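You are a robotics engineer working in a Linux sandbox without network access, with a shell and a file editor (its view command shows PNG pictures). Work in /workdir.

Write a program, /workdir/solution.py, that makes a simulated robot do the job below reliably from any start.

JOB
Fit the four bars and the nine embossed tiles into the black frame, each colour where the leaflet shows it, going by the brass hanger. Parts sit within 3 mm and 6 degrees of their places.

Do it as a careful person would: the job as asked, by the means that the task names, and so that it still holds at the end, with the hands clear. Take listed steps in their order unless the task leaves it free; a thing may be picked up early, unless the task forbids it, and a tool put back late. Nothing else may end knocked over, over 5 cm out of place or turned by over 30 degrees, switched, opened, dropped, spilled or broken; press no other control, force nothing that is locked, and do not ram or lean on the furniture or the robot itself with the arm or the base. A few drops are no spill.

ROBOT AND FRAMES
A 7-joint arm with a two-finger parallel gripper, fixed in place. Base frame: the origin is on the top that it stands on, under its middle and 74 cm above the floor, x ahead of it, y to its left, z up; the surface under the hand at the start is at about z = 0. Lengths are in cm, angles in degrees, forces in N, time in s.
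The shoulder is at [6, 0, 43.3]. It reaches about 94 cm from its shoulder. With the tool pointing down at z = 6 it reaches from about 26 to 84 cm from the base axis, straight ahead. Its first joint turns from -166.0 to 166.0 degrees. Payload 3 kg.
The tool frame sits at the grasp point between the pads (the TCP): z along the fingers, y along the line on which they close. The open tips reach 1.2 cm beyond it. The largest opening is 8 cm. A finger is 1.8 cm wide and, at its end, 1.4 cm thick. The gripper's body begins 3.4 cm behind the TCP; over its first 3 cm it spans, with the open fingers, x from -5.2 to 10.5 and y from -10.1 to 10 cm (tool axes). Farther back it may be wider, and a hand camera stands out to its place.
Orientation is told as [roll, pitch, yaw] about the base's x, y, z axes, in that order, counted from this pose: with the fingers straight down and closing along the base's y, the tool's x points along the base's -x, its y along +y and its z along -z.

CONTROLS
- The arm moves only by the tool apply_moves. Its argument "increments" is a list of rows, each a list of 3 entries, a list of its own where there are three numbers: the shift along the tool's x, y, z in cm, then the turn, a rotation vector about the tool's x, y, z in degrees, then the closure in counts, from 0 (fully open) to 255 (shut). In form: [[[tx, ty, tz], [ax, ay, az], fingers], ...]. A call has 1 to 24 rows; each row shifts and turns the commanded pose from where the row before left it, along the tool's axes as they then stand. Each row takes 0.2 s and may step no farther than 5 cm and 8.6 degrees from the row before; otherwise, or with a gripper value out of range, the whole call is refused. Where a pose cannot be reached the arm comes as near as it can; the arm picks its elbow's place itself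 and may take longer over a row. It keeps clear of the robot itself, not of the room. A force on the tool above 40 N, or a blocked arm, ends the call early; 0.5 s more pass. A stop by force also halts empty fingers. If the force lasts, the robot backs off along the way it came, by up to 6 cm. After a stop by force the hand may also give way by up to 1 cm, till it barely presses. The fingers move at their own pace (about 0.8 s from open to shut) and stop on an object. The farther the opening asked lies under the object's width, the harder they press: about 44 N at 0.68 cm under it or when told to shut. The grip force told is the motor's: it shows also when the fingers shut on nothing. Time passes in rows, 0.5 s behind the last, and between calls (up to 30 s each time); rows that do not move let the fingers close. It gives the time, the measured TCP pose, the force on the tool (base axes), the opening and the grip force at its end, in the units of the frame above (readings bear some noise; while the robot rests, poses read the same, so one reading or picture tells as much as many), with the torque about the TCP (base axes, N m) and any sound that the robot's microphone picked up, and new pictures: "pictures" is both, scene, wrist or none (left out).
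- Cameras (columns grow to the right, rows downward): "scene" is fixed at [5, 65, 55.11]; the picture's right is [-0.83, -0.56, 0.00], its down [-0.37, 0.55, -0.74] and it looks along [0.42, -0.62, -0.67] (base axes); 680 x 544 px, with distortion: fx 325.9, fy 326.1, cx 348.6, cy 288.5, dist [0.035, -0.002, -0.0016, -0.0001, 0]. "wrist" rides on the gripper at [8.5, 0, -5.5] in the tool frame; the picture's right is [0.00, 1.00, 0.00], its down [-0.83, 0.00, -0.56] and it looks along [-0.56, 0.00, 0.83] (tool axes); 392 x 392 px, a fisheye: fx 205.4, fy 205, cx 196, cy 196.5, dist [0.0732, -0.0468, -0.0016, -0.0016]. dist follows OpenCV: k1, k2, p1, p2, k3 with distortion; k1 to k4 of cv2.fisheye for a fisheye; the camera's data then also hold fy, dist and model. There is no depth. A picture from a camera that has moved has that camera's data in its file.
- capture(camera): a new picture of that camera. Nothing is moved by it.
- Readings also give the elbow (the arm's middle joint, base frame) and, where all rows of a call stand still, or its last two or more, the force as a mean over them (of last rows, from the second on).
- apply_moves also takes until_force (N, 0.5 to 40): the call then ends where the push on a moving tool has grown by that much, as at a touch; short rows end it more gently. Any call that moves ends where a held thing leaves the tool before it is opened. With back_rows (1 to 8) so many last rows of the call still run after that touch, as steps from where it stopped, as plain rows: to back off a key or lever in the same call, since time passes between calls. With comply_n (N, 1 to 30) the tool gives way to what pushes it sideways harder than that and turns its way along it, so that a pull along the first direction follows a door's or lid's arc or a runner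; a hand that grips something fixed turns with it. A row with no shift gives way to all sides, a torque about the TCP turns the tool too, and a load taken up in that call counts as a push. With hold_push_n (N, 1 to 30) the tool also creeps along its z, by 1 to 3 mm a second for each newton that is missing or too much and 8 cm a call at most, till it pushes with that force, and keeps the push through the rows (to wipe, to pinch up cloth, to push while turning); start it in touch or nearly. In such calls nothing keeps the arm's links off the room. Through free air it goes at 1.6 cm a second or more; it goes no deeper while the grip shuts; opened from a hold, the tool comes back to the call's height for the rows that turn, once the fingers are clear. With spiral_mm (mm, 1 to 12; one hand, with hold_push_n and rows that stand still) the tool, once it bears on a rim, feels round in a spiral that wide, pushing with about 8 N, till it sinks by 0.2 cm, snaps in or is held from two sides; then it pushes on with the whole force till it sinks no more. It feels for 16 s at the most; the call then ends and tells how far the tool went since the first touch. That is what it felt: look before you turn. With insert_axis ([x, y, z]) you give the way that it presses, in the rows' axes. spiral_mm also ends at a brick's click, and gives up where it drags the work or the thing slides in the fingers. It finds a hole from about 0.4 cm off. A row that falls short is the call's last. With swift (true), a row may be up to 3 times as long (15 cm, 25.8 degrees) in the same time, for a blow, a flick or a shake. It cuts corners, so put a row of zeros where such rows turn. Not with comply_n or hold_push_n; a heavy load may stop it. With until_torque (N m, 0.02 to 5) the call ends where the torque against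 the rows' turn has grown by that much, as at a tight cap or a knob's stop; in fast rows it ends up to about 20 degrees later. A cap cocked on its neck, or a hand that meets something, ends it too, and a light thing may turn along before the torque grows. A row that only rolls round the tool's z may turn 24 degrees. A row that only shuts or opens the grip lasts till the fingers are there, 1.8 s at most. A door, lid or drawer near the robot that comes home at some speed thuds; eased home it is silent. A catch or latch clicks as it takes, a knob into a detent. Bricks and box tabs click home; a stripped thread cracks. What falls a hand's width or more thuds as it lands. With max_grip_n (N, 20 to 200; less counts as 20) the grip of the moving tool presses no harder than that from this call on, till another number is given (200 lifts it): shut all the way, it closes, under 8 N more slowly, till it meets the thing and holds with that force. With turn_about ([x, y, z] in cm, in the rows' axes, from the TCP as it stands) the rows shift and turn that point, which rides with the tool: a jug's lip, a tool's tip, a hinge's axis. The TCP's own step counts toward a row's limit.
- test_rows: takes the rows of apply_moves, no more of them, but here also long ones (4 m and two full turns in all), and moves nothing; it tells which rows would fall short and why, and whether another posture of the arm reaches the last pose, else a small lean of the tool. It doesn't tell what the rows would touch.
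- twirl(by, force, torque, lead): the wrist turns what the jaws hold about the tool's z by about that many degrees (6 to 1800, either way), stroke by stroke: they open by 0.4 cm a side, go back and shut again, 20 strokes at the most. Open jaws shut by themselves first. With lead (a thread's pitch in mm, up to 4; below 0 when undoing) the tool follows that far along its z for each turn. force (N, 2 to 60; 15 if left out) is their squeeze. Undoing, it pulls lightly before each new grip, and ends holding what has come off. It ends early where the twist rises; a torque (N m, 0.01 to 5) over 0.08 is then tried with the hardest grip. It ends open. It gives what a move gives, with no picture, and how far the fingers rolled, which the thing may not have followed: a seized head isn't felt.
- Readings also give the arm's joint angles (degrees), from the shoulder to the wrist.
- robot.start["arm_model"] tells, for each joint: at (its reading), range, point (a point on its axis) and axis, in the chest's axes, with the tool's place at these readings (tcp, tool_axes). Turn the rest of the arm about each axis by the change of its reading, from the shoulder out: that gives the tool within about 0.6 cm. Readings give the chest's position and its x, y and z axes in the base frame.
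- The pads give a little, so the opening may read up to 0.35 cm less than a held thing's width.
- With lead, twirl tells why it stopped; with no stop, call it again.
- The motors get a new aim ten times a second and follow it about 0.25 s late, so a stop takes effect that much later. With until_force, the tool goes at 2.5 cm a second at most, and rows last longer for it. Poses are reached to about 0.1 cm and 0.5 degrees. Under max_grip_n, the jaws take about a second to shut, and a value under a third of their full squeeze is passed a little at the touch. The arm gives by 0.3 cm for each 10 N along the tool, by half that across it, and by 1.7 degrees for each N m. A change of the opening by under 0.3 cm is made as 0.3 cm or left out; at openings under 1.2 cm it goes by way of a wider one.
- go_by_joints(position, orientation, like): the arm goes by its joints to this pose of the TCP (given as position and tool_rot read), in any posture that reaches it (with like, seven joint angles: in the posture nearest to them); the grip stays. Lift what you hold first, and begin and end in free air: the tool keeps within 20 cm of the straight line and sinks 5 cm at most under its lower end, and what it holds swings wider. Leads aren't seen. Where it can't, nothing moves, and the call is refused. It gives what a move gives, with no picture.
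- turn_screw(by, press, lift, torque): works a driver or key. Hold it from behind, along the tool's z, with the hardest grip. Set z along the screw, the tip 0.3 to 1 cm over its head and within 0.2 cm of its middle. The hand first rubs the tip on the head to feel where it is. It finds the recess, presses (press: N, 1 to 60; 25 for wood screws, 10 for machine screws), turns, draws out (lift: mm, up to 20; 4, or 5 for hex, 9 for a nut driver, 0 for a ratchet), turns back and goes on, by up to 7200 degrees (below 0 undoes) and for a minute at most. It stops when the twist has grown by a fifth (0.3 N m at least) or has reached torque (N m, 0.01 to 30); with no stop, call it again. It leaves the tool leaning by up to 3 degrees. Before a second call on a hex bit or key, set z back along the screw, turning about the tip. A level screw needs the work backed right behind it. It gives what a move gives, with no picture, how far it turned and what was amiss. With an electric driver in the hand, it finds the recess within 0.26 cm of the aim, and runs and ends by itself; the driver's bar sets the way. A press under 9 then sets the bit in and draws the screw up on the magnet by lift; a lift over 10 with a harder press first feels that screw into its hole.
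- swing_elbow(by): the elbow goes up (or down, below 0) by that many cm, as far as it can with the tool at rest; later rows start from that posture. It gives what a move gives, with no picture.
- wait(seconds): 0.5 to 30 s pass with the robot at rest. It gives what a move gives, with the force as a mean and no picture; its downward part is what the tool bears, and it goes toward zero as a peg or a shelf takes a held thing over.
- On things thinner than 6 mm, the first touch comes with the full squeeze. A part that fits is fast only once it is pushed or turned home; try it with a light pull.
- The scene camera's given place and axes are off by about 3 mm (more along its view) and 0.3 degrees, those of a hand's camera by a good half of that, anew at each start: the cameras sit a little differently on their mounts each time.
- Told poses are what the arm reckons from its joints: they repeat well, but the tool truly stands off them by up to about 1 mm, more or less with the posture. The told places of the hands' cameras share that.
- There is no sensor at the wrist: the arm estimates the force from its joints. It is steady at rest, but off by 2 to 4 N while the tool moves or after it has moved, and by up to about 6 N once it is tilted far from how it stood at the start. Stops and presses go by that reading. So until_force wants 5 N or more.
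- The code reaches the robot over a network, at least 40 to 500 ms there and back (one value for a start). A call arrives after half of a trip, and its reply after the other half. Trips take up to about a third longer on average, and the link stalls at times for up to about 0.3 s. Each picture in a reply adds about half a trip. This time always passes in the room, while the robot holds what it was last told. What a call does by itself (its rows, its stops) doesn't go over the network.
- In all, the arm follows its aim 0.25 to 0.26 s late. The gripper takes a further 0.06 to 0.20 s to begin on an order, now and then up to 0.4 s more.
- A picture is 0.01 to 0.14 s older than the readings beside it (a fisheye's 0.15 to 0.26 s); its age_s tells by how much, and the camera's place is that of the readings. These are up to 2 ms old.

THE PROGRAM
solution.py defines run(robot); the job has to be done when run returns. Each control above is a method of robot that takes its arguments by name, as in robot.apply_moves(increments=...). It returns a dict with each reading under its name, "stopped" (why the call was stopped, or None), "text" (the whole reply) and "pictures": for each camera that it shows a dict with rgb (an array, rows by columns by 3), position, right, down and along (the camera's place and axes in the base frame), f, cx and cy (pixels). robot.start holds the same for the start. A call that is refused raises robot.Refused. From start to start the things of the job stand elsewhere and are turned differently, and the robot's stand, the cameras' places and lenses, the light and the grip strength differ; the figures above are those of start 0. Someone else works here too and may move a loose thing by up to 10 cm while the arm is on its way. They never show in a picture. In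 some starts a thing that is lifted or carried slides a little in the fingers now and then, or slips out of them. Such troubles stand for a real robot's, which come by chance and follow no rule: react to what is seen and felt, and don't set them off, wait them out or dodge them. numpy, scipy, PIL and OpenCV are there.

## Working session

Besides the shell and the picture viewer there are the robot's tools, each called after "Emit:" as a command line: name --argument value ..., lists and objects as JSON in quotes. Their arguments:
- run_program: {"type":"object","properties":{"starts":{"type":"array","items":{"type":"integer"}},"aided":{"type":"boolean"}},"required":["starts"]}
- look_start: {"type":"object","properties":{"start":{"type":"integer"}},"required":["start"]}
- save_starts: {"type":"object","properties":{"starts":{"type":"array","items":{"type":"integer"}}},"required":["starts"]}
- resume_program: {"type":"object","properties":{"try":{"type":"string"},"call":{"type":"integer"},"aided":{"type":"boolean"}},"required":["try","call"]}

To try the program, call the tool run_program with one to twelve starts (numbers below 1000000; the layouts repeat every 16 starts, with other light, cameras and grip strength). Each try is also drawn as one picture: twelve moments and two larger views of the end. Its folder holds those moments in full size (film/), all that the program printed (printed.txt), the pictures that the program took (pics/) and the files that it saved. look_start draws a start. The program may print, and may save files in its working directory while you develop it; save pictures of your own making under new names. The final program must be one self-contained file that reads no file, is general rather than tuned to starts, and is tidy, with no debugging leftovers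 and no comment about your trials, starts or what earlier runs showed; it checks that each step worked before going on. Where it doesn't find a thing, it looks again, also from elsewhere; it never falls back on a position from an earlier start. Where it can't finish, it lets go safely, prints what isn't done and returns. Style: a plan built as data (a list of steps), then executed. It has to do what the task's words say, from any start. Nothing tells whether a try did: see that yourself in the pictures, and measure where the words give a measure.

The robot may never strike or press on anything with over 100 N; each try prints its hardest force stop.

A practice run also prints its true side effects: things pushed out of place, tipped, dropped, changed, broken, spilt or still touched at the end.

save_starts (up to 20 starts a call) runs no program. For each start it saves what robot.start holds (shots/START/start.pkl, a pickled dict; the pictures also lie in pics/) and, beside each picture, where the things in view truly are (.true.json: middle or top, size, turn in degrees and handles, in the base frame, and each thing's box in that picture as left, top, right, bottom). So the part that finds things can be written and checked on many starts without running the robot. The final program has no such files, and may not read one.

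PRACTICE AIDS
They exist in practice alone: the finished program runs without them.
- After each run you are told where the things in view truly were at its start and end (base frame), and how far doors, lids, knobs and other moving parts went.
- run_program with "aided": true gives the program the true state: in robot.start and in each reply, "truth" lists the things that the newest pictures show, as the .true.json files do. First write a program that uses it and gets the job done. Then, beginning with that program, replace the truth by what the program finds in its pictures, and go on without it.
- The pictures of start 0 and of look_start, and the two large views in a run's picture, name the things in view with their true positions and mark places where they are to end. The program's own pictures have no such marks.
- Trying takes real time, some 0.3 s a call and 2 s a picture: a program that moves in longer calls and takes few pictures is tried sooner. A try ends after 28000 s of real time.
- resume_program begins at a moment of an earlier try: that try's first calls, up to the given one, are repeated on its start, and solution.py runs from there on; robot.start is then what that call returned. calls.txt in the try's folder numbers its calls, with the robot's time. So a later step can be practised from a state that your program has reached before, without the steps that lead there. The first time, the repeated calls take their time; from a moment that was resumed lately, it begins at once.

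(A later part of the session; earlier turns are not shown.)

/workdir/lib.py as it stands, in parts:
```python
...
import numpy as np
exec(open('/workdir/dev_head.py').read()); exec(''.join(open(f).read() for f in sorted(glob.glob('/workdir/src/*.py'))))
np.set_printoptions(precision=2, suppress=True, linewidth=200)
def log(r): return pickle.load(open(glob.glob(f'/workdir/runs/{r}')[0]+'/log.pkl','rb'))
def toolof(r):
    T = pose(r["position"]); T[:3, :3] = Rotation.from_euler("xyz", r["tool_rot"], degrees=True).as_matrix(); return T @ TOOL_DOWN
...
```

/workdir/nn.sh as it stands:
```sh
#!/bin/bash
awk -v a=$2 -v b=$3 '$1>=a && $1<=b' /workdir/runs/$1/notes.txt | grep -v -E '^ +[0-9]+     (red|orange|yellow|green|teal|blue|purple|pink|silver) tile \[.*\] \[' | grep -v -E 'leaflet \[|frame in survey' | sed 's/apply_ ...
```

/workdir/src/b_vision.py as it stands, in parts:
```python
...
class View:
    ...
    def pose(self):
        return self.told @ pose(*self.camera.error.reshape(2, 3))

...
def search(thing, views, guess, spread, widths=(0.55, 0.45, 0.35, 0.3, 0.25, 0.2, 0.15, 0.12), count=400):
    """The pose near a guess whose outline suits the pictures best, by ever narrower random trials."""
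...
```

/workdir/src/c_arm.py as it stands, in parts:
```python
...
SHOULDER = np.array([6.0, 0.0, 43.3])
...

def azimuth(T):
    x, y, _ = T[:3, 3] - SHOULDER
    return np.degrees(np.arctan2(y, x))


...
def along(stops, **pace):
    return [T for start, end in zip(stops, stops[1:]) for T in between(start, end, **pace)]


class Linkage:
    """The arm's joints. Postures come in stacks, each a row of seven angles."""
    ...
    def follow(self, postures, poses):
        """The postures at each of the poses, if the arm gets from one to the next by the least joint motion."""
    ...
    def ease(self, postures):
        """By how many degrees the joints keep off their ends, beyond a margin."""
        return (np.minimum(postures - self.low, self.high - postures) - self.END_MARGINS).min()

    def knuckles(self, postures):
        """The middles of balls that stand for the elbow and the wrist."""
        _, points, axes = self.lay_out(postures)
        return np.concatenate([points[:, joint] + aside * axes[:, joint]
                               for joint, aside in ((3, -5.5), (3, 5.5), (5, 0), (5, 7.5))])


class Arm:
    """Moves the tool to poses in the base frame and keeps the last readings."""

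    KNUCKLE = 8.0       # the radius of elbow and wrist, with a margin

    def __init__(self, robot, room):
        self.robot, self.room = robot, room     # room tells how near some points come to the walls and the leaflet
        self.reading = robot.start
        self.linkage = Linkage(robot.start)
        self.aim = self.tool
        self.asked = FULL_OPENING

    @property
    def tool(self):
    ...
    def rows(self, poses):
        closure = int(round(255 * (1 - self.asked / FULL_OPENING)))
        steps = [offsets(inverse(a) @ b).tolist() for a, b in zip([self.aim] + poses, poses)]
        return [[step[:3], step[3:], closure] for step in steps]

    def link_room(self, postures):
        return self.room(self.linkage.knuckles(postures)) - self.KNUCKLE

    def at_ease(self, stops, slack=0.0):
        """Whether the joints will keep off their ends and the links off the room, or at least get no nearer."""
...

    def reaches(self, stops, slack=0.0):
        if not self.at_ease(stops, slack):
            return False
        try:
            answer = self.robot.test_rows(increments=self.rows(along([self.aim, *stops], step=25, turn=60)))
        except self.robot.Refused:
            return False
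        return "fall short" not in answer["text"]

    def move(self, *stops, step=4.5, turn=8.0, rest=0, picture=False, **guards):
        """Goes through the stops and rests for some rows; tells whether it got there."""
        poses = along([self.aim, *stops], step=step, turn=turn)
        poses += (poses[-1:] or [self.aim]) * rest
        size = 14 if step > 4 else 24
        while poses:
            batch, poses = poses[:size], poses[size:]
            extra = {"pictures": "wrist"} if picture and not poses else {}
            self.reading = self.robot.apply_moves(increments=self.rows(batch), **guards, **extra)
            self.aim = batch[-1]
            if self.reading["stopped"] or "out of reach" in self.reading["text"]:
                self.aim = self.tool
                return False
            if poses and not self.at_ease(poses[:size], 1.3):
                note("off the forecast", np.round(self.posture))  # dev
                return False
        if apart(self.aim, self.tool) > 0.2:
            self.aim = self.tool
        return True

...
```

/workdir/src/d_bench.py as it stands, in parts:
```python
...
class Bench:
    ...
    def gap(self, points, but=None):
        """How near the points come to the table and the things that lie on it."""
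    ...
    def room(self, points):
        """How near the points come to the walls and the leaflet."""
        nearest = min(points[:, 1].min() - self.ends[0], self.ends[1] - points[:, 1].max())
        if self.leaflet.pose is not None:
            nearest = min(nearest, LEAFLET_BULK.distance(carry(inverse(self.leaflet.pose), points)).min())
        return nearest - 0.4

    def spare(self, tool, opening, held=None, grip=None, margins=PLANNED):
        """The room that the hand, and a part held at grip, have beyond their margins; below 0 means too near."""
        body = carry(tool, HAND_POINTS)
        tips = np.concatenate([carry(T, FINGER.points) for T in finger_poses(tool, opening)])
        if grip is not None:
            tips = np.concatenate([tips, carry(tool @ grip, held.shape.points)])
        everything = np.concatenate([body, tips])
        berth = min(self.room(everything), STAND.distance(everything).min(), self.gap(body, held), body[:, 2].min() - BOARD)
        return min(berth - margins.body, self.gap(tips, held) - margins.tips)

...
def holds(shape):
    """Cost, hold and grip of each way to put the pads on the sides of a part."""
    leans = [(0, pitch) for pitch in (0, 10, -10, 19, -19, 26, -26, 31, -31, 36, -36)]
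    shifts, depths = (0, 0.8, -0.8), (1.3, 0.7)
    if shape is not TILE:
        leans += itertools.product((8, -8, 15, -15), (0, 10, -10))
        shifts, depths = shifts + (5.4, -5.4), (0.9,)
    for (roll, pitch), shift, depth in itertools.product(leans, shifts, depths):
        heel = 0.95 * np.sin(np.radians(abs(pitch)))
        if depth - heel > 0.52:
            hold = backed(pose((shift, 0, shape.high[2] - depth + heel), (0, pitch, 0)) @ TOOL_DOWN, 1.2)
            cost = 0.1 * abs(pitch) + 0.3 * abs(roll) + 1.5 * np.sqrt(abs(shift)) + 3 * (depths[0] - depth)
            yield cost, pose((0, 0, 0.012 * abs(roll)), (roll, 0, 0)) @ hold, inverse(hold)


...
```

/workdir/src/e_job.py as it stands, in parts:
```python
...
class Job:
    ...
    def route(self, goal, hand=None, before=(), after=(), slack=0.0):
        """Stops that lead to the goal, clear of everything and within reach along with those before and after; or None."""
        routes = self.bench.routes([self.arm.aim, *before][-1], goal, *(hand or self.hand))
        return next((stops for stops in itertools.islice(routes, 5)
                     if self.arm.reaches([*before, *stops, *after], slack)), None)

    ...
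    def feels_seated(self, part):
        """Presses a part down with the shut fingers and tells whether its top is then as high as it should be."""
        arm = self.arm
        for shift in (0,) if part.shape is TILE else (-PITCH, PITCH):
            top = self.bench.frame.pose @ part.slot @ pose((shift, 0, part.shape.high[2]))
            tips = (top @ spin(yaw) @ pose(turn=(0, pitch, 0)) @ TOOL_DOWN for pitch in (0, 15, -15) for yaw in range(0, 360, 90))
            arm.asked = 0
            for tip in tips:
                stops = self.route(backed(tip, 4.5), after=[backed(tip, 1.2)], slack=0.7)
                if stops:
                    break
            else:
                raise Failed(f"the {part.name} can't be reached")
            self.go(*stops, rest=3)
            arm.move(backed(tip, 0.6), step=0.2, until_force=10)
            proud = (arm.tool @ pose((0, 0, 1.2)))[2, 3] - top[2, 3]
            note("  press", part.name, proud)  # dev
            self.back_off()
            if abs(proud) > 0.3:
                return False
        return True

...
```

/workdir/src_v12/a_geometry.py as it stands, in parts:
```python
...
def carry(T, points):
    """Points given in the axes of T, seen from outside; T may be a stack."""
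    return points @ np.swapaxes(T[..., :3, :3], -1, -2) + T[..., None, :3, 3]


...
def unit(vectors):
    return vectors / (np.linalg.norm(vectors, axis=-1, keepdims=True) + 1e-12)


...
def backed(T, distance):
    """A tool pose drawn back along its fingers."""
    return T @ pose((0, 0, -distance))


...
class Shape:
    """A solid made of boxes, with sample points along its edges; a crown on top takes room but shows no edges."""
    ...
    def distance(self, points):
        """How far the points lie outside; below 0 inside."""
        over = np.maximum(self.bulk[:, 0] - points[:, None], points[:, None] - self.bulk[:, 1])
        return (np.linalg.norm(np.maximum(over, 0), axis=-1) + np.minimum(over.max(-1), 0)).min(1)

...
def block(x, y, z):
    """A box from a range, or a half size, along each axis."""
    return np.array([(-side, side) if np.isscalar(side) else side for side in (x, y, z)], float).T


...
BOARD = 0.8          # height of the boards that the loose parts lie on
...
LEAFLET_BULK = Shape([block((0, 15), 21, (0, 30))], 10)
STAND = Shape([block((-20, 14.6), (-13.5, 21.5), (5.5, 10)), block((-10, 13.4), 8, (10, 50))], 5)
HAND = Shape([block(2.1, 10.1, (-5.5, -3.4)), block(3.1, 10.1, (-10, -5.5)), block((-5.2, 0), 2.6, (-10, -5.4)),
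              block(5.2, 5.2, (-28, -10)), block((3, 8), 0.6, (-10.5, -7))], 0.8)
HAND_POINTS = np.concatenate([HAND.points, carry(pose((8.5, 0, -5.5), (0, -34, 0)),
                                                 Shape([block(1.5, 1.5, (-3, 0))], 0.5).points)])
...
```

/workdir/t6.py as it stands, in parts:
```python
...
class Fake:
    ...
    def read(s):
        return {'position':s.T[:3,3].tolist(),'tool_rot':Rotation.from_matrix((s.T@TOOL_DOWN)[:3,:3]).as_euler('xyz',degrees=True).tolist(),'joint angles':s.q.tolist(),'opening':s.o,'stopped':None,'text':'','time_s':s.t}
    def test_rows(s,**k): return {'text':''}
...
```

```bash
cd /workdir && export OMP_NUM_THREADS=1; cat > t20.py <<'E'
from kin import *
L=log('014_start7')
for i in (345,350,354): print(i,{k:v for k,v in L[i][2].items()})
R=[r.split('/')[1] for r in sorted(glob.glob('runs/01[234]*'))]
def feats(Lk,q,T):
    H=carry(T,HAND_POINTS); d=np.hypot(H[:,0]-6,H[:,1]); k=Lk.knuckles(q[None]); cam=carry(T,np.array([[9.3,0,-6.7]]))[0]
    return np.r_[T[:3,3],np.hypot(cam[0]-6,cam[1]),cam[2],d[H[:,2]>8].min(),STAND.distance(H).min(),np.hypot(k[2:,0]-6,k[2:,1]).min()]
bad=[];good=[]
for run in R:
    L=log(run); Lk=Linkage(L[0][2]); prev=L[0][2]
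    for i,(n,kw,r) in enumerate(L):
        if n in('test_rows','apply_moves') and isinstance(r,dict):
            T=toolof(prev); P=[T]
            for sh,tu,_ in kw['increments']: T=T@pose(sh,tu); P.append(T)
            m=re.search(r"\(row (\d+): the arm would meet the robot's body; short by (\S+)",r['text']); q0=np.array(prev['joint angles'])
            if m:
                *_,q=Lk.follow(q0[None],along(P[:int(m[1])+1])); 
                if Lk.ease(q)>-1.3: bad.append((run[2:],i,m[2],feats(Lk,q[0],P[int(m[1])]).round(1),q[0].round()))
            elif n=='apply_moves':
                F=list(Lk.follow(q0[None],P[1:])); e=abs(F[-1][0]-r['joint angles']).max()
                if not r['stopped']: good.append((run[2:],i,round(e),feats(Lk,np.array(r['joint angles']),P[-1]).round(1),np.round(r['joint angles'])))
                if (e>12 and not r['stopped'] or 'leant' in r['text']) and run>'013': print('JUMP',run,i,len(P)-1,q0.round(),np.round(r['joint angles']),F[-1][0].round(),feats(Lk,F[-1][0],P[-1]).round(1))
        if n in('apply_moves','go_by_joints') and isinstance(r,dict): prev=r
print('tcp, cam r, cam z, hand r, stand, wrist r'); seen=set()
for b in bad:
    k=(b[0],tuple(b[3][:4].round()))
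    if k not in seen: seen.add(k); print('bad',*b)
for col in (3,5,7):
    seen=set()
    for g in sorted(good,key=lambda g:g[3][col]):
        k=(g[0],tuple(g[3][:3].round(-1)))
        if k not in seen and len(seen)<5: seen.add(k); print('good',col,*g)
E
python3 t20.py
```

```text
345 {'stopped': None, 'text': "would fall short: row 4 (row 4: the arm would meet the robot's body; short by 2.6 cm and 0.0 degrees; another posture of the arm reaches the last pose)", 'would fall short': "row 4 (row 4: the arm would meet the robot's body; short by 2.6 cm and 0.0 degrees; another posture of the arm reaches the last pose)", 'truth': [{'name': 'tile frame', 'centre': [29.1, 34.5, 0.9], 'size': [17.8, 19.1, 1.8], 'yaw': -85.0, 'tilt': 0, 'foot_top_z': [0.0, 1.8]}, {'name': 'dark bar', 'centre': [31.1, 34.7, 1.2], 'size': [16.3, 1.2, 1.2], 'yaw': -85.0, 'tilt': 0, 'foot_top_z': [0.6, 1.8]}, {'name': 'dark bar', 'centre': [25.8, 34.2, 1.2], 'size': [16.3, 1.2, 1.2], 'yaw': -85.0, 'tilt': 0, 'foot_top_z': [0.6, 1.8]}, {'name': 'pale bar', 'centre': [28.2, 37.2, 1.2], 'size': [16.3, 1.2, 1.2], 'yaw': 5.0, 'tilt': 0, 'foot_top_z': [0.6, 1.8]}, {'name': 'pale bar', 'centre': [28.7, 31.8, 1.2], 'size': [16.3, 1.2, 1.2], 'yaw': 5.0, 'tilt': 0, 'foot_top_z': [0.6, 1.8]}, {'name': 'purple embossed tile', 'centre': [28.2, 10.9, 1.9], 'size': [4.0, 4.0, 2.2], 'yaw': 31.0, 'tilt': 0, 'foot_top_z': [0.8, 3.0]}, {'name': 'orange embossed tile', 'centre': [42.3, -1.0, 1.7], 'size': [4.0, 4.0, 2.2], 'yaw': -72.0, 'tilt': 15, 'foot_top_z': [0.0, 3.5]}, {'name': 'teal embossed tile', 'centre': [21.3, 10.4, 1.9], 'size': [4.0, 4.0, 2.2], 'yaw': -99.0, 'tilt': 0, 'foot_top_z': [0.8, 3.0]}, {'name': 'green embossed tile', 'centre': [20.2, 2.9, 1.9], 'size': [4.0, 4.0, 2.2], 'yaw': -99.0, 'tilt': 0,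 'foot_top_z': [0.8, 3.0]}, {'name': 'silver embossed tile', 'centre': [42.2, 18.8, 1.9], 'size': [4.0, 4.0, 2.2], 'yaw': 89.0, 'tilt': 0, 'foot_top_z': [0.8, 3.0]}, {'name': 'pink embossed tile', 'centre': [22.5, 17.9, 1.9], 'size': [4.0, 4.0, 2.2], 'yaw': -99.0, 'tilt': 0, 'foot_top_z': [0.8, 3.0]}, {'name': 'red embossed tile', 'centre': [33.3, 40.2, 1.7], 'size': [4.0, 4.0, 2.2], 'yaw': -85.0, 'tilt': 0, 'foot_top_z': [0.6, 2.8]}, {'name': 'blue embossed tile', 'centre': [33.8, 34.9, 1.7], 'size': [4.0, 4.0, 2.2], 'yaw': -175.0, 'tilt': 0, 'foot_top_z': [0.6, 2.8]}, {'name': 'yellow embossed tile', 'centre': [34.2, 29.6, 1.7], 'size': [4.0, 4.0, 2.2], 'yaw': 96.0, 'tilt': 0, 'foot_top_z': [0.6, 2.8]}, {'name': 'tile panel leaflet', 'centre': [58.5, 39.1, 13.3], 'size': [42.0, 19.3, 26.5], 'yaw': -90.0, 'tilt': 0, 'foot_top_z': [0.0, 26.5]}, {'name': 'inked tile board', 'centre': [29.7, 8.1, 0.4], 'size': [26.0, 26.0, 0.8], 'yaw': -99.0, 'tilt': 0, 'foot_top_z': [0.0, 0.8]}], 'pictures': {}}
350 {'stopped': None, 'text': 'every row is in reach', 'every row is in reach': '', 'truth': [{'name': 'tile frame', 'centre': [29.1, 34.5, 0.9], 'size': [17.8, 19.1, 1.8], 'yaw': -85.0, 'tilt': 0, 'foot_top_z': [0.0, 1.8]}, {'name': 'dark bar', 'centre': [31.1, 34.7, 1.2], 'size': [16.3, 1.2, 1.2], 'yaw': -85.0, 'tilt': 0, 'foot_top_z': [0.6, 1.8]}, {'name': 'dark bar', 'centre': [25.8, 34.2, 1.2], 'size': [16.3, 1.2, 1.2], 'yaw': -85.0, 'tilt': 0, 'foot_top_z': [0.6, 1.8]}, {'name': 'pale bar', 'centre': [28.2, 37.2, 1.2], 'size': [16.3, 1.2, 1.2], 'yaw': 5.0, 'tilt': 0, 'foot_top_z': [0.6, 1.8]}, {'name': 'pale bar', 'centre': [28.7, 31.8, 1.2], 'size': [16.3, 1.2, 1.2], 'yaw': 5.0, 'tilt': 0, 'foot_top_z': [0.6, 1.8]}, {'name': 'purple embossed tile', 'centre': [28.2, 10.9, 1.9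], 'size': [4.0, 4.0, 2.2], 'yaw': 31.0, 'tilt': 0, 'foot_top_z': [0.8, 3.0]}, {'name': 'orange embossed tile', 'centre': [42.3, -1.0, 1.7], 'size': [4.0, 4.0, 2.2], 'yaw': -72.0, 'tilt': 15, 'foot_top_z': [0.0, 3.5]}, {'name': 'teal embossed tile', 'centre': [21.3, 10.4, 1.9], 'size': [4.0, 4.0, 2.2], 'yaw': -99.0, 'tilt': 0, 'foot_top_z': [0.8, 3.0]}, {'name': 'green embossed tile', 'centre': [20.2, 2.9, 1.9], 'size': [4.0, 4.0, 2.2], 'yaw': -99.0, 'tilt': 0, 'foot_top_z': [0.8, 3.0]}, {'name': 'silver embossed tile', 'centre': [42.2, 18.8, 1.9], 'size': [4.0, 4.0, 2.2], 'yaw': 89.0, 'tilt': 0, 'foot_top_z': [0.8, 3.0]}, {'name': 'pink embossed tile', 'centre': [22.5, 17.9, 1.9], 'size': [4.0, 4.0, 2.2], 'yaw': -99.0, 'tilt': 0, 'foot_top_z': [0.8, 3.0]}, {'name': 'red embossed tile', 'centre': [33.3, 40.2, 1.7], 'size': [4.0, 4.0, 2.2], 'yaw': -85.0, 'tilt': 0, 'foot_top_z': [0.6, 2.8]}, {'name': 'blue embossed tile', 'centre': [33.8, 34.9, 1.7], 'size': [4.0, 4.0, 2.2], 'yaw': -175.0, 'tilt': 0, 'foot_top_z': [0.6, 2.8]}, {'name': 'yellow embossed tile', 'centre': [34.2, 29.6, 1.7], 'size': [4.0, 4.0, 2.2], 'yaw': 96.0, 'tilt': 0, 'foot_top_z': [0.6, 2.8]}, {'name': 'tile panel leaflet', 'centre': [58.5, 39.1, 13.3], 'size': [42.0, 19.3, 26.5], 'yaw': -90.0, 'tilt': 0, 'foot_top_z': [0.0, 26.5]}, {'name': 'inked tile board', 'centre': [29.7, 8.1, 0.4], 'size': [26.0, 26.0, 0.8], 'yaw': -99.0, 'tilt': 0, 'foot_top_z': [0.0, 0.8]}], 'pictures': {}}
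354 {'stopped': None, 'text': 'every row is in reach', 'every row is in reach': '', 'truth': [{'name': 'tile frame', 'centre': [29.1, 34.5, 0.9], 'size': [17.8, 19.1, 1.8], 'yaw': -85.0, 'tilt': 0, 'foot_top_z': [0.0, 1.8]}, {'name': 'dark bar', 'centre': [31.1, 34.7, 1.2], 'size': [16.3, 1.2, 1.2], 'yaw': -85.0, 'tilt': 0, 'foot_top_z': [0.6, 1.8]}, {'name': 'dark bar', 'centre': [25.8, 34.2, 1.2], 'size': [16.3, 1.2, 1.2], 'yaw': -85.0, 'tilt': 0, 'foot_top_z': [0.6, 1.8]}, {'name': 'pale bar', 'centre': [28.2, 37.2, 1.2], 'size': [16.3, 1.2, 1.2], 'yaw': 5.0, 'tilt': 0, 'foot_top_z': [0.6, 1.8]}, {'name': 'pale bar', 'centre': [28.7, 31.8, 1.2], 'size': [16.3, 1.2, 1.2], 'yaw': 5.0, 'tilt': 0, 'foot_top_z': [0.6, 1.8]}, {'name': 'purple embossed tile', 'centre': [28.2, 10.9, 1.9], 'size': [4.0, 4.0, 2.2], 'yaw': 31.0, 'tilt': 0, 'foot_top_z': [0.8, 3.0]}, {'name': 'orange embossed tile', 'centre': [42.3, -1.0, 1.7], 'size': [4.0, 4.0, 2.2], 'yaw': -72.0, 'tilt': 15, 'foot_top_z': [0.0, 3.5]}, {'name': 'teal embossed tile', 'centre': [21.3, 10.4, 1.9], 'size': [4.0, 4.0, 2.2], 'yaw': -99.0, 'tilt': 0, 'foot_top_z': [0.8, 3.0]}, {'name': 'green embossed tile', 'centre': [20.2, 2.9, 1.9], 'size': [4.0, 4.0, 2.2], 'yaw': -99.0, 'tilt': 0, 'foot_top_z': [0.8, 3.0]}, {'name': 'silver embossed tile', 'centre': [42.2, 18.8, 1.9], 'size': [4.0, 4.0, 2.2], 'yaw': 89.0, 'tilt': 0, 'foot_top_z': [0.8, 3.0]}, {'name': 'pink embossed tile', 'centre': [22.5, 17.9, 1.9], 'size': [4.0, 4.0, 2.2], 'yaw': -99.0, 'tilt': 0, 'foot_top_z': [0.8, 3.0]}, {'name': 'red embossed tile', 'centre': [33.3, 40.2, 1.7], 'size': [4.0, 4.0, 2.2], 'yaw': -85.0, 'tilt': 0, 'foot_top_z': [0.6, 2.8]}, {'name': 'blue embossed tile', 'centre': [33.8, 34.9, 1.7], 'size': [4.0, 4.0, 2.2], 'yaw': -175.0, 'tilt':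 0, 'foot_top_z': [0.6, 2.8]}, {'name': 'yellow embossed tile', 'centre': [34.2, 29.6, 1.7], 'size': [4.0, 4.0, 2.2], 'yaw': 96.0, 'tilt': 0, 'foot_top_z': [0.6, 2.8]}, {'name': 'inked tile board', 'centre': [29.7, 8.1, 0.4], 'size': [26.0, 26.0, 0.8], 'yaw': -99.0, 'tilt': 0, 'foot_top_z': [0.0, 0.8]}, {'name': 'craft foil roll', 'centre': [63.0, -18.0, 7.5], 'size': [6.2, 5.9, 15.0], 'yaw': 90.0, 'tilt': 0, 'foot_top_z': [0.0, 15.0]}], 'pictures': {}}
JUMP 013_start14 143 14 [  57.   29.   -2.  147.   14.    4. -146.] [ -32.   24.   17.  168.   15.   -8. -124.] [ -32.   24.   21.  167.   28.   -7. -134.] [33.1 -6.6  8.7 32.5 14.5 17.7  8.9 21.5]
JUMP 014_start1 266 14 [  10.   28.   10.  158.   39.   -7. -171.] [ 19. -19. -15. 170. -20.  31. -55.] [ 30. -20. -28. 169. -27.  33. -50.] [37.1  3.3 25.  29.6 32.5 20.9 13.3 21.7]
JUMP 014_start4 330 14 [ 58.   8. -19. 155.   8.  18.  25.] [-30.  17.  49. 173.   8.  -8. -82.] [-32.  18.  55. 172.  25.  -8. -94.] [33.  13.6 14.  27.3 18.6 18.9  9.6 20.7]
JUMP 014_start4 527 9 [ 29.  26. -16. 159.  55.  13. -35.] [ 33. -24. -44. 167. -20.  44.  29.] [ 43. -29. -56. 167. -30.  47.  36.] [34.9 -1.9 25.  21.7 33.5 19.3 11.9 22.6]
JUMP 014_start6 184 14 [ 49.  35.  -1. 132.   1.  13.  48.] [ 81.  34. -26. 168.  50.  -0.  93.] [ 78.  33. -27. 170.  37.  -2. 102.] [28.3  6.1  8.4 27.7 10.7 13.2  3.5 18. ]
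JUMP 014_start7 356 7 [ -2.  28.   5. 164.  12.  23.  -0.] [-51.  38.  32. 161. -51.  34.  43.] [ -3.  36.   7. 164.  13.  15.  -1.] [20.7  2.7  3.2 11.6 14.1  9.6  2.  19.8]
tcp, cam r, cam z, hand r, stand, wrist r
bad 2_start13 540 6.0 [23.6 -8.1  3.6 28.9  8.6 14.3  4.7 11.4] [   2.   43.  -26.  169.  -37.  -24. -169.]
bad 3_start13 394 0.5 [25.2 18.5  3.9 21.2 10.5 17.9 -0.1 18. ] [ 39.  39.   7. 166.  11. -25.  36.]
bad 3_start14 383 1.5 [22.5 20.2  4.  20.2 10.7 17.9 -1.3 19.1] [ 33.  41.  22. 165.  33. -28.  12.]
bad 3_start14 388 3.0 [22.5 20.2  4.  21.  10.7 17.1 -1.9 16.8] [ 58.  39.  -9. 166. -14. -25. -36.]
bad 3_start2 181 1.9 [21.  -1.6  3.2 10.6 13.7  9.   1.4 18.3] [ -7.  36.   0. 166.  -2.   9.   1.]
bad 3_start5 232 1.7 [21.2 -0.1  3.  10.7 13.6  9.1  1.7 20.6] [ 23.  38.  -6. 162.  53.  17. -37.]
bad 3_start5 248 1.5 [21.8  0.1  2.8 10.7 13.1  9.   1.6 20.8] [ 19.  38.  -3. 162.  61.  13. -47.]
bad 4_start1 321 2.4 [19.7 -0.7  3.2 10.2 14.1  8.5  1.  19.4] [  2.  37.  -0. 164.  27.  16. -16.]
bad 4_start1 326 1.0 [20.5 -0.8  3.2 11.  14.1  9.3  1.8 20.1] [  3.  36.  -1. 163.  26.  17. -15.]
bad 4_start3 288 1.4 [21.4 -0.5  3.2 10.9 13.7  9.3  1.9 19.8] [ 18.  37.  -4. 164.  41.  13. -31.]
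bad 4_start4 301 2.6 [19.4  1.1  3.1  9.8 14.   8.2  0.8 18.4] [ -0.  37.   2. 166.  -1.  13.   3.]
bad 4_start4 306 1.2 [20.2  1.1  3.1 10.6 14.   9.   1.6 19.2] [ -0.  36.   2. 165.  -2.  15.   3.]
bad 4_start4 312 2.4 [19.5  1.1  3.2 10.  14.1  8.4  1.  18.9] [  9.  37.   0. 165.  20.  15. -12.]
bad 4_start6 324 1.1 [20.3  1.2  3.3 10.9 14.2  9.2  1.8 22.8] [ 52.  44. -25. 158.  68.  38. -43.]
bad 4_start6 330 1.7 [21.   1.2  3.2 10.7 13.8  8.9  1.5 22.2] [ 48.  42. -22. 160.  73.  32. -46.]
bad 4_start7 345 2.6 [20.8  2.7  3.2 10.8 13.7  8.7  1.1 17.9] [ -4.  36.   8. 167.  10.   7.   1.]
bad 4_start8 279 1.1 [21.4 -0.7  3.3 10.9 13.9  9.3  1.9 18.6] [ -0.  35.  -2. 166.  -4.   9.   2.]
good 3 3_start2 192 0 [20.9 -1.7  3.2 11.5 14.1  9.9  2.3 20.3] [ -6.  36.  -0. 164.   0.  17.  -0.]
good 3 4_start6 344 1 [21.2  1.3  3.2 11.7 14.1 10.   2.6 23.4] [ 53.  44. -26. 158.  66.  38. -43.]
good 3 4_start7 378 0 [20.8  2.7  3.4 11.7 14.3  9.7  2.1 20.3] [  3.  36.   5. 164.  24.  17.  -9.]
good 3 4_start8 290 0 [21.4 -0.8  3.3 11.8 14.2 10.2  2.8 20.4] [ -0.  36.  -1. 163.  -1.  17.  -0.]
good 3 4_start4 485 0 [20.  -6.6  2.4 12.1 13.2 10.1  1.2 22. ] [ 46.  51. -29. 157.  71.  35. -60.]
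good 5 2_start2 319 0 [21.2  6.1  6.3 24.9 13.   9.4  1.8 17.8] [ -23.   33.   19.  163. -145.   18.  -33.]
good 5 2_start2 320 0 [21.3  6.1  2.7 24.9  9.5  9.4  1.1 18. ] [ -23.   42.   18.  159. -148.   23.  -32.]
good 5 4_start7 378 0 [20.8  2.7  3.4 11.7 14.3  9.7  2.1 20.3] [  3.  36.   5. 164.  24.  17.  -9.]
good 5 3_start2 192 0 [20.9 -1.7  3.2 11.5 14.1  9.9  2.3 20.3] [ -6.  36.  -0. 164.   0.  17.  -0.]
good 5 2_start0 280 1 [21.7 -5.9  3.1 12.2 13.4 10.   1.5 16.2] [-39.  37.   7. 160. -70.  21.  38.]
good 7 2_start13 539 1 [24.8 -8.   9.5 30.  14.5 15.5  7.1 12.7] [  -2.   21.  -27.  175.  -41.   -7. -171.]
good 7 3_start2 296 1 [28.2  2.1  8.9 29.1 13.9 13.1  5.5 13.1] [ -8.  25.  -8. 172. -49. -12. -95.]
good 7 3_start2 300 4 [27.6  2.8  2.9 28.6  7.9 12.7  3.9 13.1] [   3.   43.  -11.  166.  -35.  -25. -103.]
good 7 2_start13 473 17 [25.8  7.8  3.3 20.  10.1 11.   1.2 13.2] [ 19.  43.   3. 171.   5. -32. -72.]
good 7 2_start13 329 0 [25.4  7.8  7.5 19.3 14.2 10.5  1.2 13.6] [ -64.   44.   46.  166. -121.   36.   10.]
```

```bash
cd /workdir && export OMP_NUM_THREADS=1; cat > ed.py <<'E'
def sub(f,a,b,n=1):
    f='/workdir/src/'+{'a':'a_geometry','b':'b_vision','c':'c_arm','d':'d_bench','e':'e_job','f':'f_plan','g':'g_run'}[f]+'.py' if len(f)==1 else f
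    s=open(f).read(); assert s.count(a)>=1,(f,a); assert n==0 or s.count(a)==n,(f,a,s.count(a)); open(f,'w').write(s.replace(a,b))
def cut(f,a,b,new):
    f='/workdir/src/'+{'a':'a_geometry','b':'b_vision','c':'c_arm','d':'d_bench','e':'e_job','f':'f_plan','g':'g_run'}[f]+'.py'
    s=open(f).read(); i=s.index(a); j=s.index(b,i) if b else len(s); open(f,'w').write(s[:i]+new+s[j:])
E
python3 - <<'E'
from ed import *
sub('a',"STAND = Shape([block((-20, 14.6), (-13.5, 21.5), (5.5, 10)), block((-10, 13.4), 8, (10, 50))], 5)","STAND = Shape([block((-20, 14.9), (-13.8, 21.8), (5.2, 10.3)), block((-10, 13.4), 8, (10, 50))], 5)")
sub('c',"""def azimuth(T):""","""def radii(points):
    return np.linalg.norm((points - SHOULDER)[..., :2], axis=-1)


def azimuth(T):""")
sub('c',"""    KNUCKLE = 8.0       # the radius of elbow and wrist, with a margin

""","")
sub('c',"""        return self.room(self.linkage.knuckles(postures)) - self.KNUCKLE
""","""        \"\"\"The room that elbow and wrist have beyond their margins, from the walls and from the arm's own foot.\"\"\"
        elbows, wrists = self.linkage.knuckles(postures)
        return min(self.room(np.concatenate([elbows, wrists])) - 8, radii(wrists).min() - 14.5)
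""")
cut('c',"        return np.concatenate([points[:, joint] + aside","\n\nclass Arm","""        return [np.concatenate([points[:, joint] + aside * axes[:, joint] for aside in asides])
                for joint, asides in ((3, (-5.5, 5.5)), (5, (0, 7.5)))]
""")
sub('c',"The middles of balls that stand for the elbow and the wrist.","The middles of the balls that stand for the elbow, and of those for the wrist.")
cut('c',"    def reaches(self","    def move(self",'''    def reaches(self, stops, slack=0.0):
        """Whether the stops are well within reach: at the edge of it, the arm may throw its elbow sideways."""
        if not self.at_ease(stops, slack):
            return False
        nearer = [pose((0.4 * slack - 0.7) * (unit((T[:3, 3] - SHOULDER) * (1, 1, 0)) + (0, 0, 1))) @ T for T in stops]
        try:
            answer = self.robot.test_rows(increments=self.rows(along([self.aim, *nearer], step=25, turn=60)))
        except self.robot.Refused:
            return False
        return "fall short" not in answer["text"]

''')
sub('d',"""        berth = min(self.room(everything), STAND.distance(everything).min(), self.gap(body, held), body[:, 2].min() - BOARD)
""","""        robot = min(STAND.distance(everything).min(), radii(body).min() - FOOT_RADIUS)
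        berth = min(robot, self.room(everything), self.gap(body, held), body[:, 2].min() - BOARD)
""")
sub('a',"HAND = Shape(","FOOT_RADIUS = 10.0   # the arm keeps its hand this far from the axis of its first joint\nHAND = Shape(")
sub('d',"31, -31, 36, -36)]","31, -31, 36, -36, 42)]")
sub('e',"""                stops = self.route(backed(tip, 4.5), after=[backed(tip, 1.2)], slack=0.7)
""","""                touch = backed(tip, 0.8)
                stops = self.bench.spare(touch, 0, part) > 0 and self.route(backed(tip, 4.5), after=[touch], slack=0.7)
""")
E
./nn.sh 014_start7 5 205 | grep -v -E 'frame \[|in \(' ; ./nn.sh 014_start6 96 128;  ./nn.sh 014_start6 214 275 | grep -v 'frame \['
```

```text
 5 ends (np.float64(-26.0), np.float64(93.0))
 13 hanger [0.14 0.02 0.02 0.02]
 13 frame 4 [28.18 34.37 -0. 0.02 -0.02 6.42] 0.98 [ 0.02 0.05 -0.06 -0.1 0.09 0.04]
 13 dark bar [ 29.4 62.71 1.4 -0. 0. 100.68] [0.4 0.06 0.23]
 13 pale bar [ 28.5 54.8 1.36 -12.4 -5.13 99.51] [0.25 0.2 ]
 13 dark bar [ 18.03 57.2 1.4 0. 0. 126.62] [0.06 0.23]
 13 pale bar [34.71 69.09 1.4 -0. 0. 76.55] [0.2]
 17 hanger [0.32 0. 0. 0. ]
 17 cells [1. 1. 1. 1. 1. 1. 1. 0.98 1. ] 0.43 0.05
 19 dark bar [0. 0. 0.9 0. 0. 0. ] 2.6 0.05 59.2
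 21 seen [-0. 0. -0. -0. 0. 0.04] 0.0 0.55 [ 44. 50. 31. 112. -48. 32. -17.]
 29 grip [-0.03 0.05 -0.05 -0.03 0.26 -0.15] [0.46 0.43 0.43]
 40 seat dark bar [-0.06 0.02 0.13 -0.31 0.6 0.04] 0.86
 41 unfolded 0 [ 46. 14. 2. 142. -1. 23. -48.]
 43 dark bar [ 1.19 0. 1.14 0. 19. 0. ] 2.6 0.05 91.0
 44 seen [ 0.08 -0.06 0. -0. -0. 0.22] 0.0 0.38 [ 72. 66. 1. 64. -10. 67. -23.]
 47 ## 47 touch 8
 47 Trouble at 'fit the second dark bar': stopped in row 8: the force on the tool changed by as much as was asked; the commanded p
 56 dark bar [ 29.43 62.76 1.4 -0. 0. 100.7 ] [0.46]
 56 pale bar [ 28.44 54.71 1.71 -12.62 -6.66 99.2 ] [0.26 0.24]
 56 pale bar [34.88 69.49 1.71 -4.42 -0.44 76.23] [0.24]
 57 unfolded 0 [ 18. -1. -1. 167. 0. 14. -3.]
 59 dark bar [5.4 0. 0.9 0. 0. 0. ] 2.6 0.05 138.4
 61 seen [ 0.03 0.03 0. -0. -0. 0.23] 0.0 0.46 [ 58. 61. 18. 79. -23. 43. -17.]
 69 grip [ 0. 0.02 0.09 -0.1 0.36 -0.09] [0.46 0.42 0.42]
 80 seat dark bar [-0.01 -0.03 0.14 -0.44 1.9 -0.03] 0.83
 83 ## 83 touch 20
 83 press dark bar 0.06
 87 ## 87 touch 20
 87 press dark bar 0.03
 90 pale bar [0. 0. 0.9 0. 0. 0. ] 2.6 0.05 183.2
 91 seen [-0.02 -0.01 -0.29 0.16 -4.79 0.76] 11.42 0.75 [ 66. 43. 3. 113. -34. 26. 0.]
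 94 ## 94 touch 8
 94 Trouble at 'fit the first pale bar': stopped in row 8: the force on the tool changed by as much as was asked; the commanded po
 104 pale bar [ 28.48 54.64 1.36 -6.68 -7.42 100.69] [0.26 0.22]
 104 pale bar [34.74 69.19 1.4 -0. -0. 76.65] [0.22]
 105 unfolded 0 [ 20. -1. -3. 167. -0. 14. 38.]
 107 pale bar [ 0.21 0. 1.05 0. 10. 0. ] 2.6 0.05 228.2
 109 seen [-0.01 -0.01 -0.02 0.08 -1.24 0.46] 8.69 0.76 [ 55. 47. 16. 106. -41. 40. 1.]
 112 ## 112 touch 8
 112 Trouble at 'fit the first pale bar': stopped in row 8: the force on the tool changed by as much as was asked; the commanded p
 122 pale bar [ 28.57 54.61 1.19 -7.33 -7.83 100.58] [0.18 0.2 ]
 122 pale bar [34.74 69.18 1.4 -0. 0. 76.6 ] [0.18]
 124 pale bar [ -0.21 0. 1.05 0. -10. 0. ] 2.6 0.05 250.9
 126 seen [ 0.37 0.01 0.16 0.26 -0.22 -0.05] 9.12 0.66 [ 59. 42. 3. 121. -45. 4. 4.]
 129 ## 129 touch 8
 129 Trouble at 'fit the first pale bar': stopped in row 8: the force on the tool changed by as much as was asked; the commanded p
 139 pale bar [34.86 69.44 1.69 -3.4 0.69 76.51] [0.21 0.19]
 139 pale bar [ 28.57 54.65 1.31 -7.83 -8.44 100.35] [0.19]
 141 pale bar [ 0.39 0. 1.14 0. 19. 0. ] 2.6 0.05 296.3
 143 seen [-0.04 0.03 0.01 0.08 -1.4 0.18] 10.03 0.77 [ 62. 50. 13. 97. -36. 53. -1.]
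 146 ## 146 touch 8
 146 Trouble at 'fit the first pale bar': stopped in row 8: the force on the tool changed by as much as was asked; the commanded p
 156 pale bar [ 28.49 54.59 1.39 -6.85 -7.88 100.65] [0.26 0.23]
 156 pale bar [34.74 69.2 1.4 -0. 0. 76.6 ] [0.23]
 158 pale bar [ -0.39 0. 1.14 0. -19. 0. ] 2.6 0.05 344.4
 160 seen [ 0.61 -0.04 -0.06 0.19 0.65 -0.14] 8.99 0.71 [ 60. 42. 6. 130. 1. -12. -39.]
 163 ## 163 touch 8
 163 Trouble at 'fit the first pale bar': stopped in row 8: the force on the tool changed by as much as was asked; the commanded p
 172 unfolded 0 [ 26. -0. -5. 166. 0. 14. 20.]
 174 pale bar [ 28.49 54.82 1.37 -14.56 -7.02 99.28] [0.2 0.21]
 174 pale bar [34.73 69.17 1.4 -0. 0. 76.64] [0.2]
 176 pale bar [ 0.39 0. 1.14 0. 19. 0. ] 2.6 0.05 395.4
 178 seen [-0.07 -0.04 -0.07 0.04 -3.49 0.33] 13.11 0.69 [ 62. 54. 16. 91. -40. 62. 4.]
 181 ## 181 touch 7
 181 Trouble at 'fit the first pale bar': stopped in row 7: the force on the tool changed by as much as was asked; the commanded p
 183 pale bar [5.4 0. 0.9 0. 0. 0. ] 2.6 0.05 429.6
 184 seen [ 0.23 0.07 -0.25 0.05 -2.02 0.03] 12.83 0.74 [ 57. 50. 16. 103. -49. 33. 9.]
 187 ## 187 touch 8
 187 Trouble at 'fit the first pale bar': stopped in row 8: the force on the tool changed by as much as was asked; the commanded p
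 197 pale bar [34.9 69.45 1.7 -4.56 -0.47 76.22] [0.23 0.19]
 197 pale bar [ 28.45 54.68 1.7 -12.93 -6.58 99.15] [0.19]
 199 pale bar [ -1.01 0. 1.05 0. -10. 0. ] 2.6 0.05 449.4
 201 seen [ 0.22 -0.03 -0.36 -0.23 -4.6 0.66] 11.95 0.73 [ 74. 40. -7. 123. -26. 7. -7.]
 204 ## 204 touch 7
 204 Trouble at 'fit the first pale bar': stopped in row 7: the force on the tool changed by as much as was asked; the commanded p
 97 frame [0.1 0.33 0.03 0. 0.01 0.19] 0.91
 97 seat pale bar [-0. -0.02 -0.11 0.08 0.36 -0.12] 0.95
 99 pale bar [0. 0. 0.9 0. 0. 0. ] 2.6 0.05 186.4
 101 seen [-0.25 0. 0.11 -0.02 -0.47 -0.04] 6.85 0.76 [ 62. 49. 10. 102. -29. 30. 5.]
 104 ## 104 touch 8
 104 Trouble at 'fit the second pale bar': stopped in row 8: the force on the tool changed by as much as was asked; the commanded 
 114 pale bar [26.26 60.61 1.33 -5.89 -5.48 89.93] [0.28]
 116 pale bar [ 0.21 0. 1.05 0. 10. 0. ] 2.6 0.05 209.3
 118 seen [ 0.01 -0.05 -0.05 0.09 -0.86 -0.09] 7.18 0.77 [ 68. 52. 7. 92. -22. 46. 0.]
 126 ## 126 apply_moves stopped in row 6: the held thing left the tool; the commanded pose is now the measured one
 126 Trouble at 'fit the second pale bar': stopped in row 6: the held thing left the tool; the commanded pose is now the measured 
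 220 grip [ 0.1 0.06 0.04 0.34 -0.31 -0.29] [0.72 0.66 0.66]
 228 ## 228 touch 3
 228 in (-1, -1) 0.9 0.32 [-2.3 -0.8 1.9]
 231 ## 231 touch 2
 231 in (-1, -1) 0.9 0.34 [-2.3 0.2 1. ]
 234 grip [-0.01 0.02 0.02 0.11 -0.08 -0.06] [0.75 0.68 0.68]
 242 ## 242 touch 3
 242 in (1, -1) 0.9 0.29 [-1.3 -2. 3.2]
 245 ## 245 touch 3
 245 in (1, -1) 0.9 0.32 [-2.7 -1.1 2.4]
 248 grip [-0.04 -0.01 0.01 0.12 0.28 -0.05] [0.74 0.66 0.67]
 256 ## 256 touch 3
 256 in (-1, 1) 0.9 0.33 [-2.7 -1.3 2.4]
 259 ## 259 touch 4
 259 in (-1, 1) 0.9 0.32 [-1.8 -0.2 0.2]
 262 grip [ 0.03 0.01 0.02 -0.09 -0.28 0.02] [0.73 0.66 0.66]
 270 ## 270 touch 3
 270 in (1, 1) 0.9 0.28 [-2.4 -0.5 4.1]
 273 ## 273 touch 2
 273 in (1, 1) 0.9 0.3 [-2.8 0.3 4.4]
 274 Trouble at 'fit the blue tile': the blue tile does not go in
```

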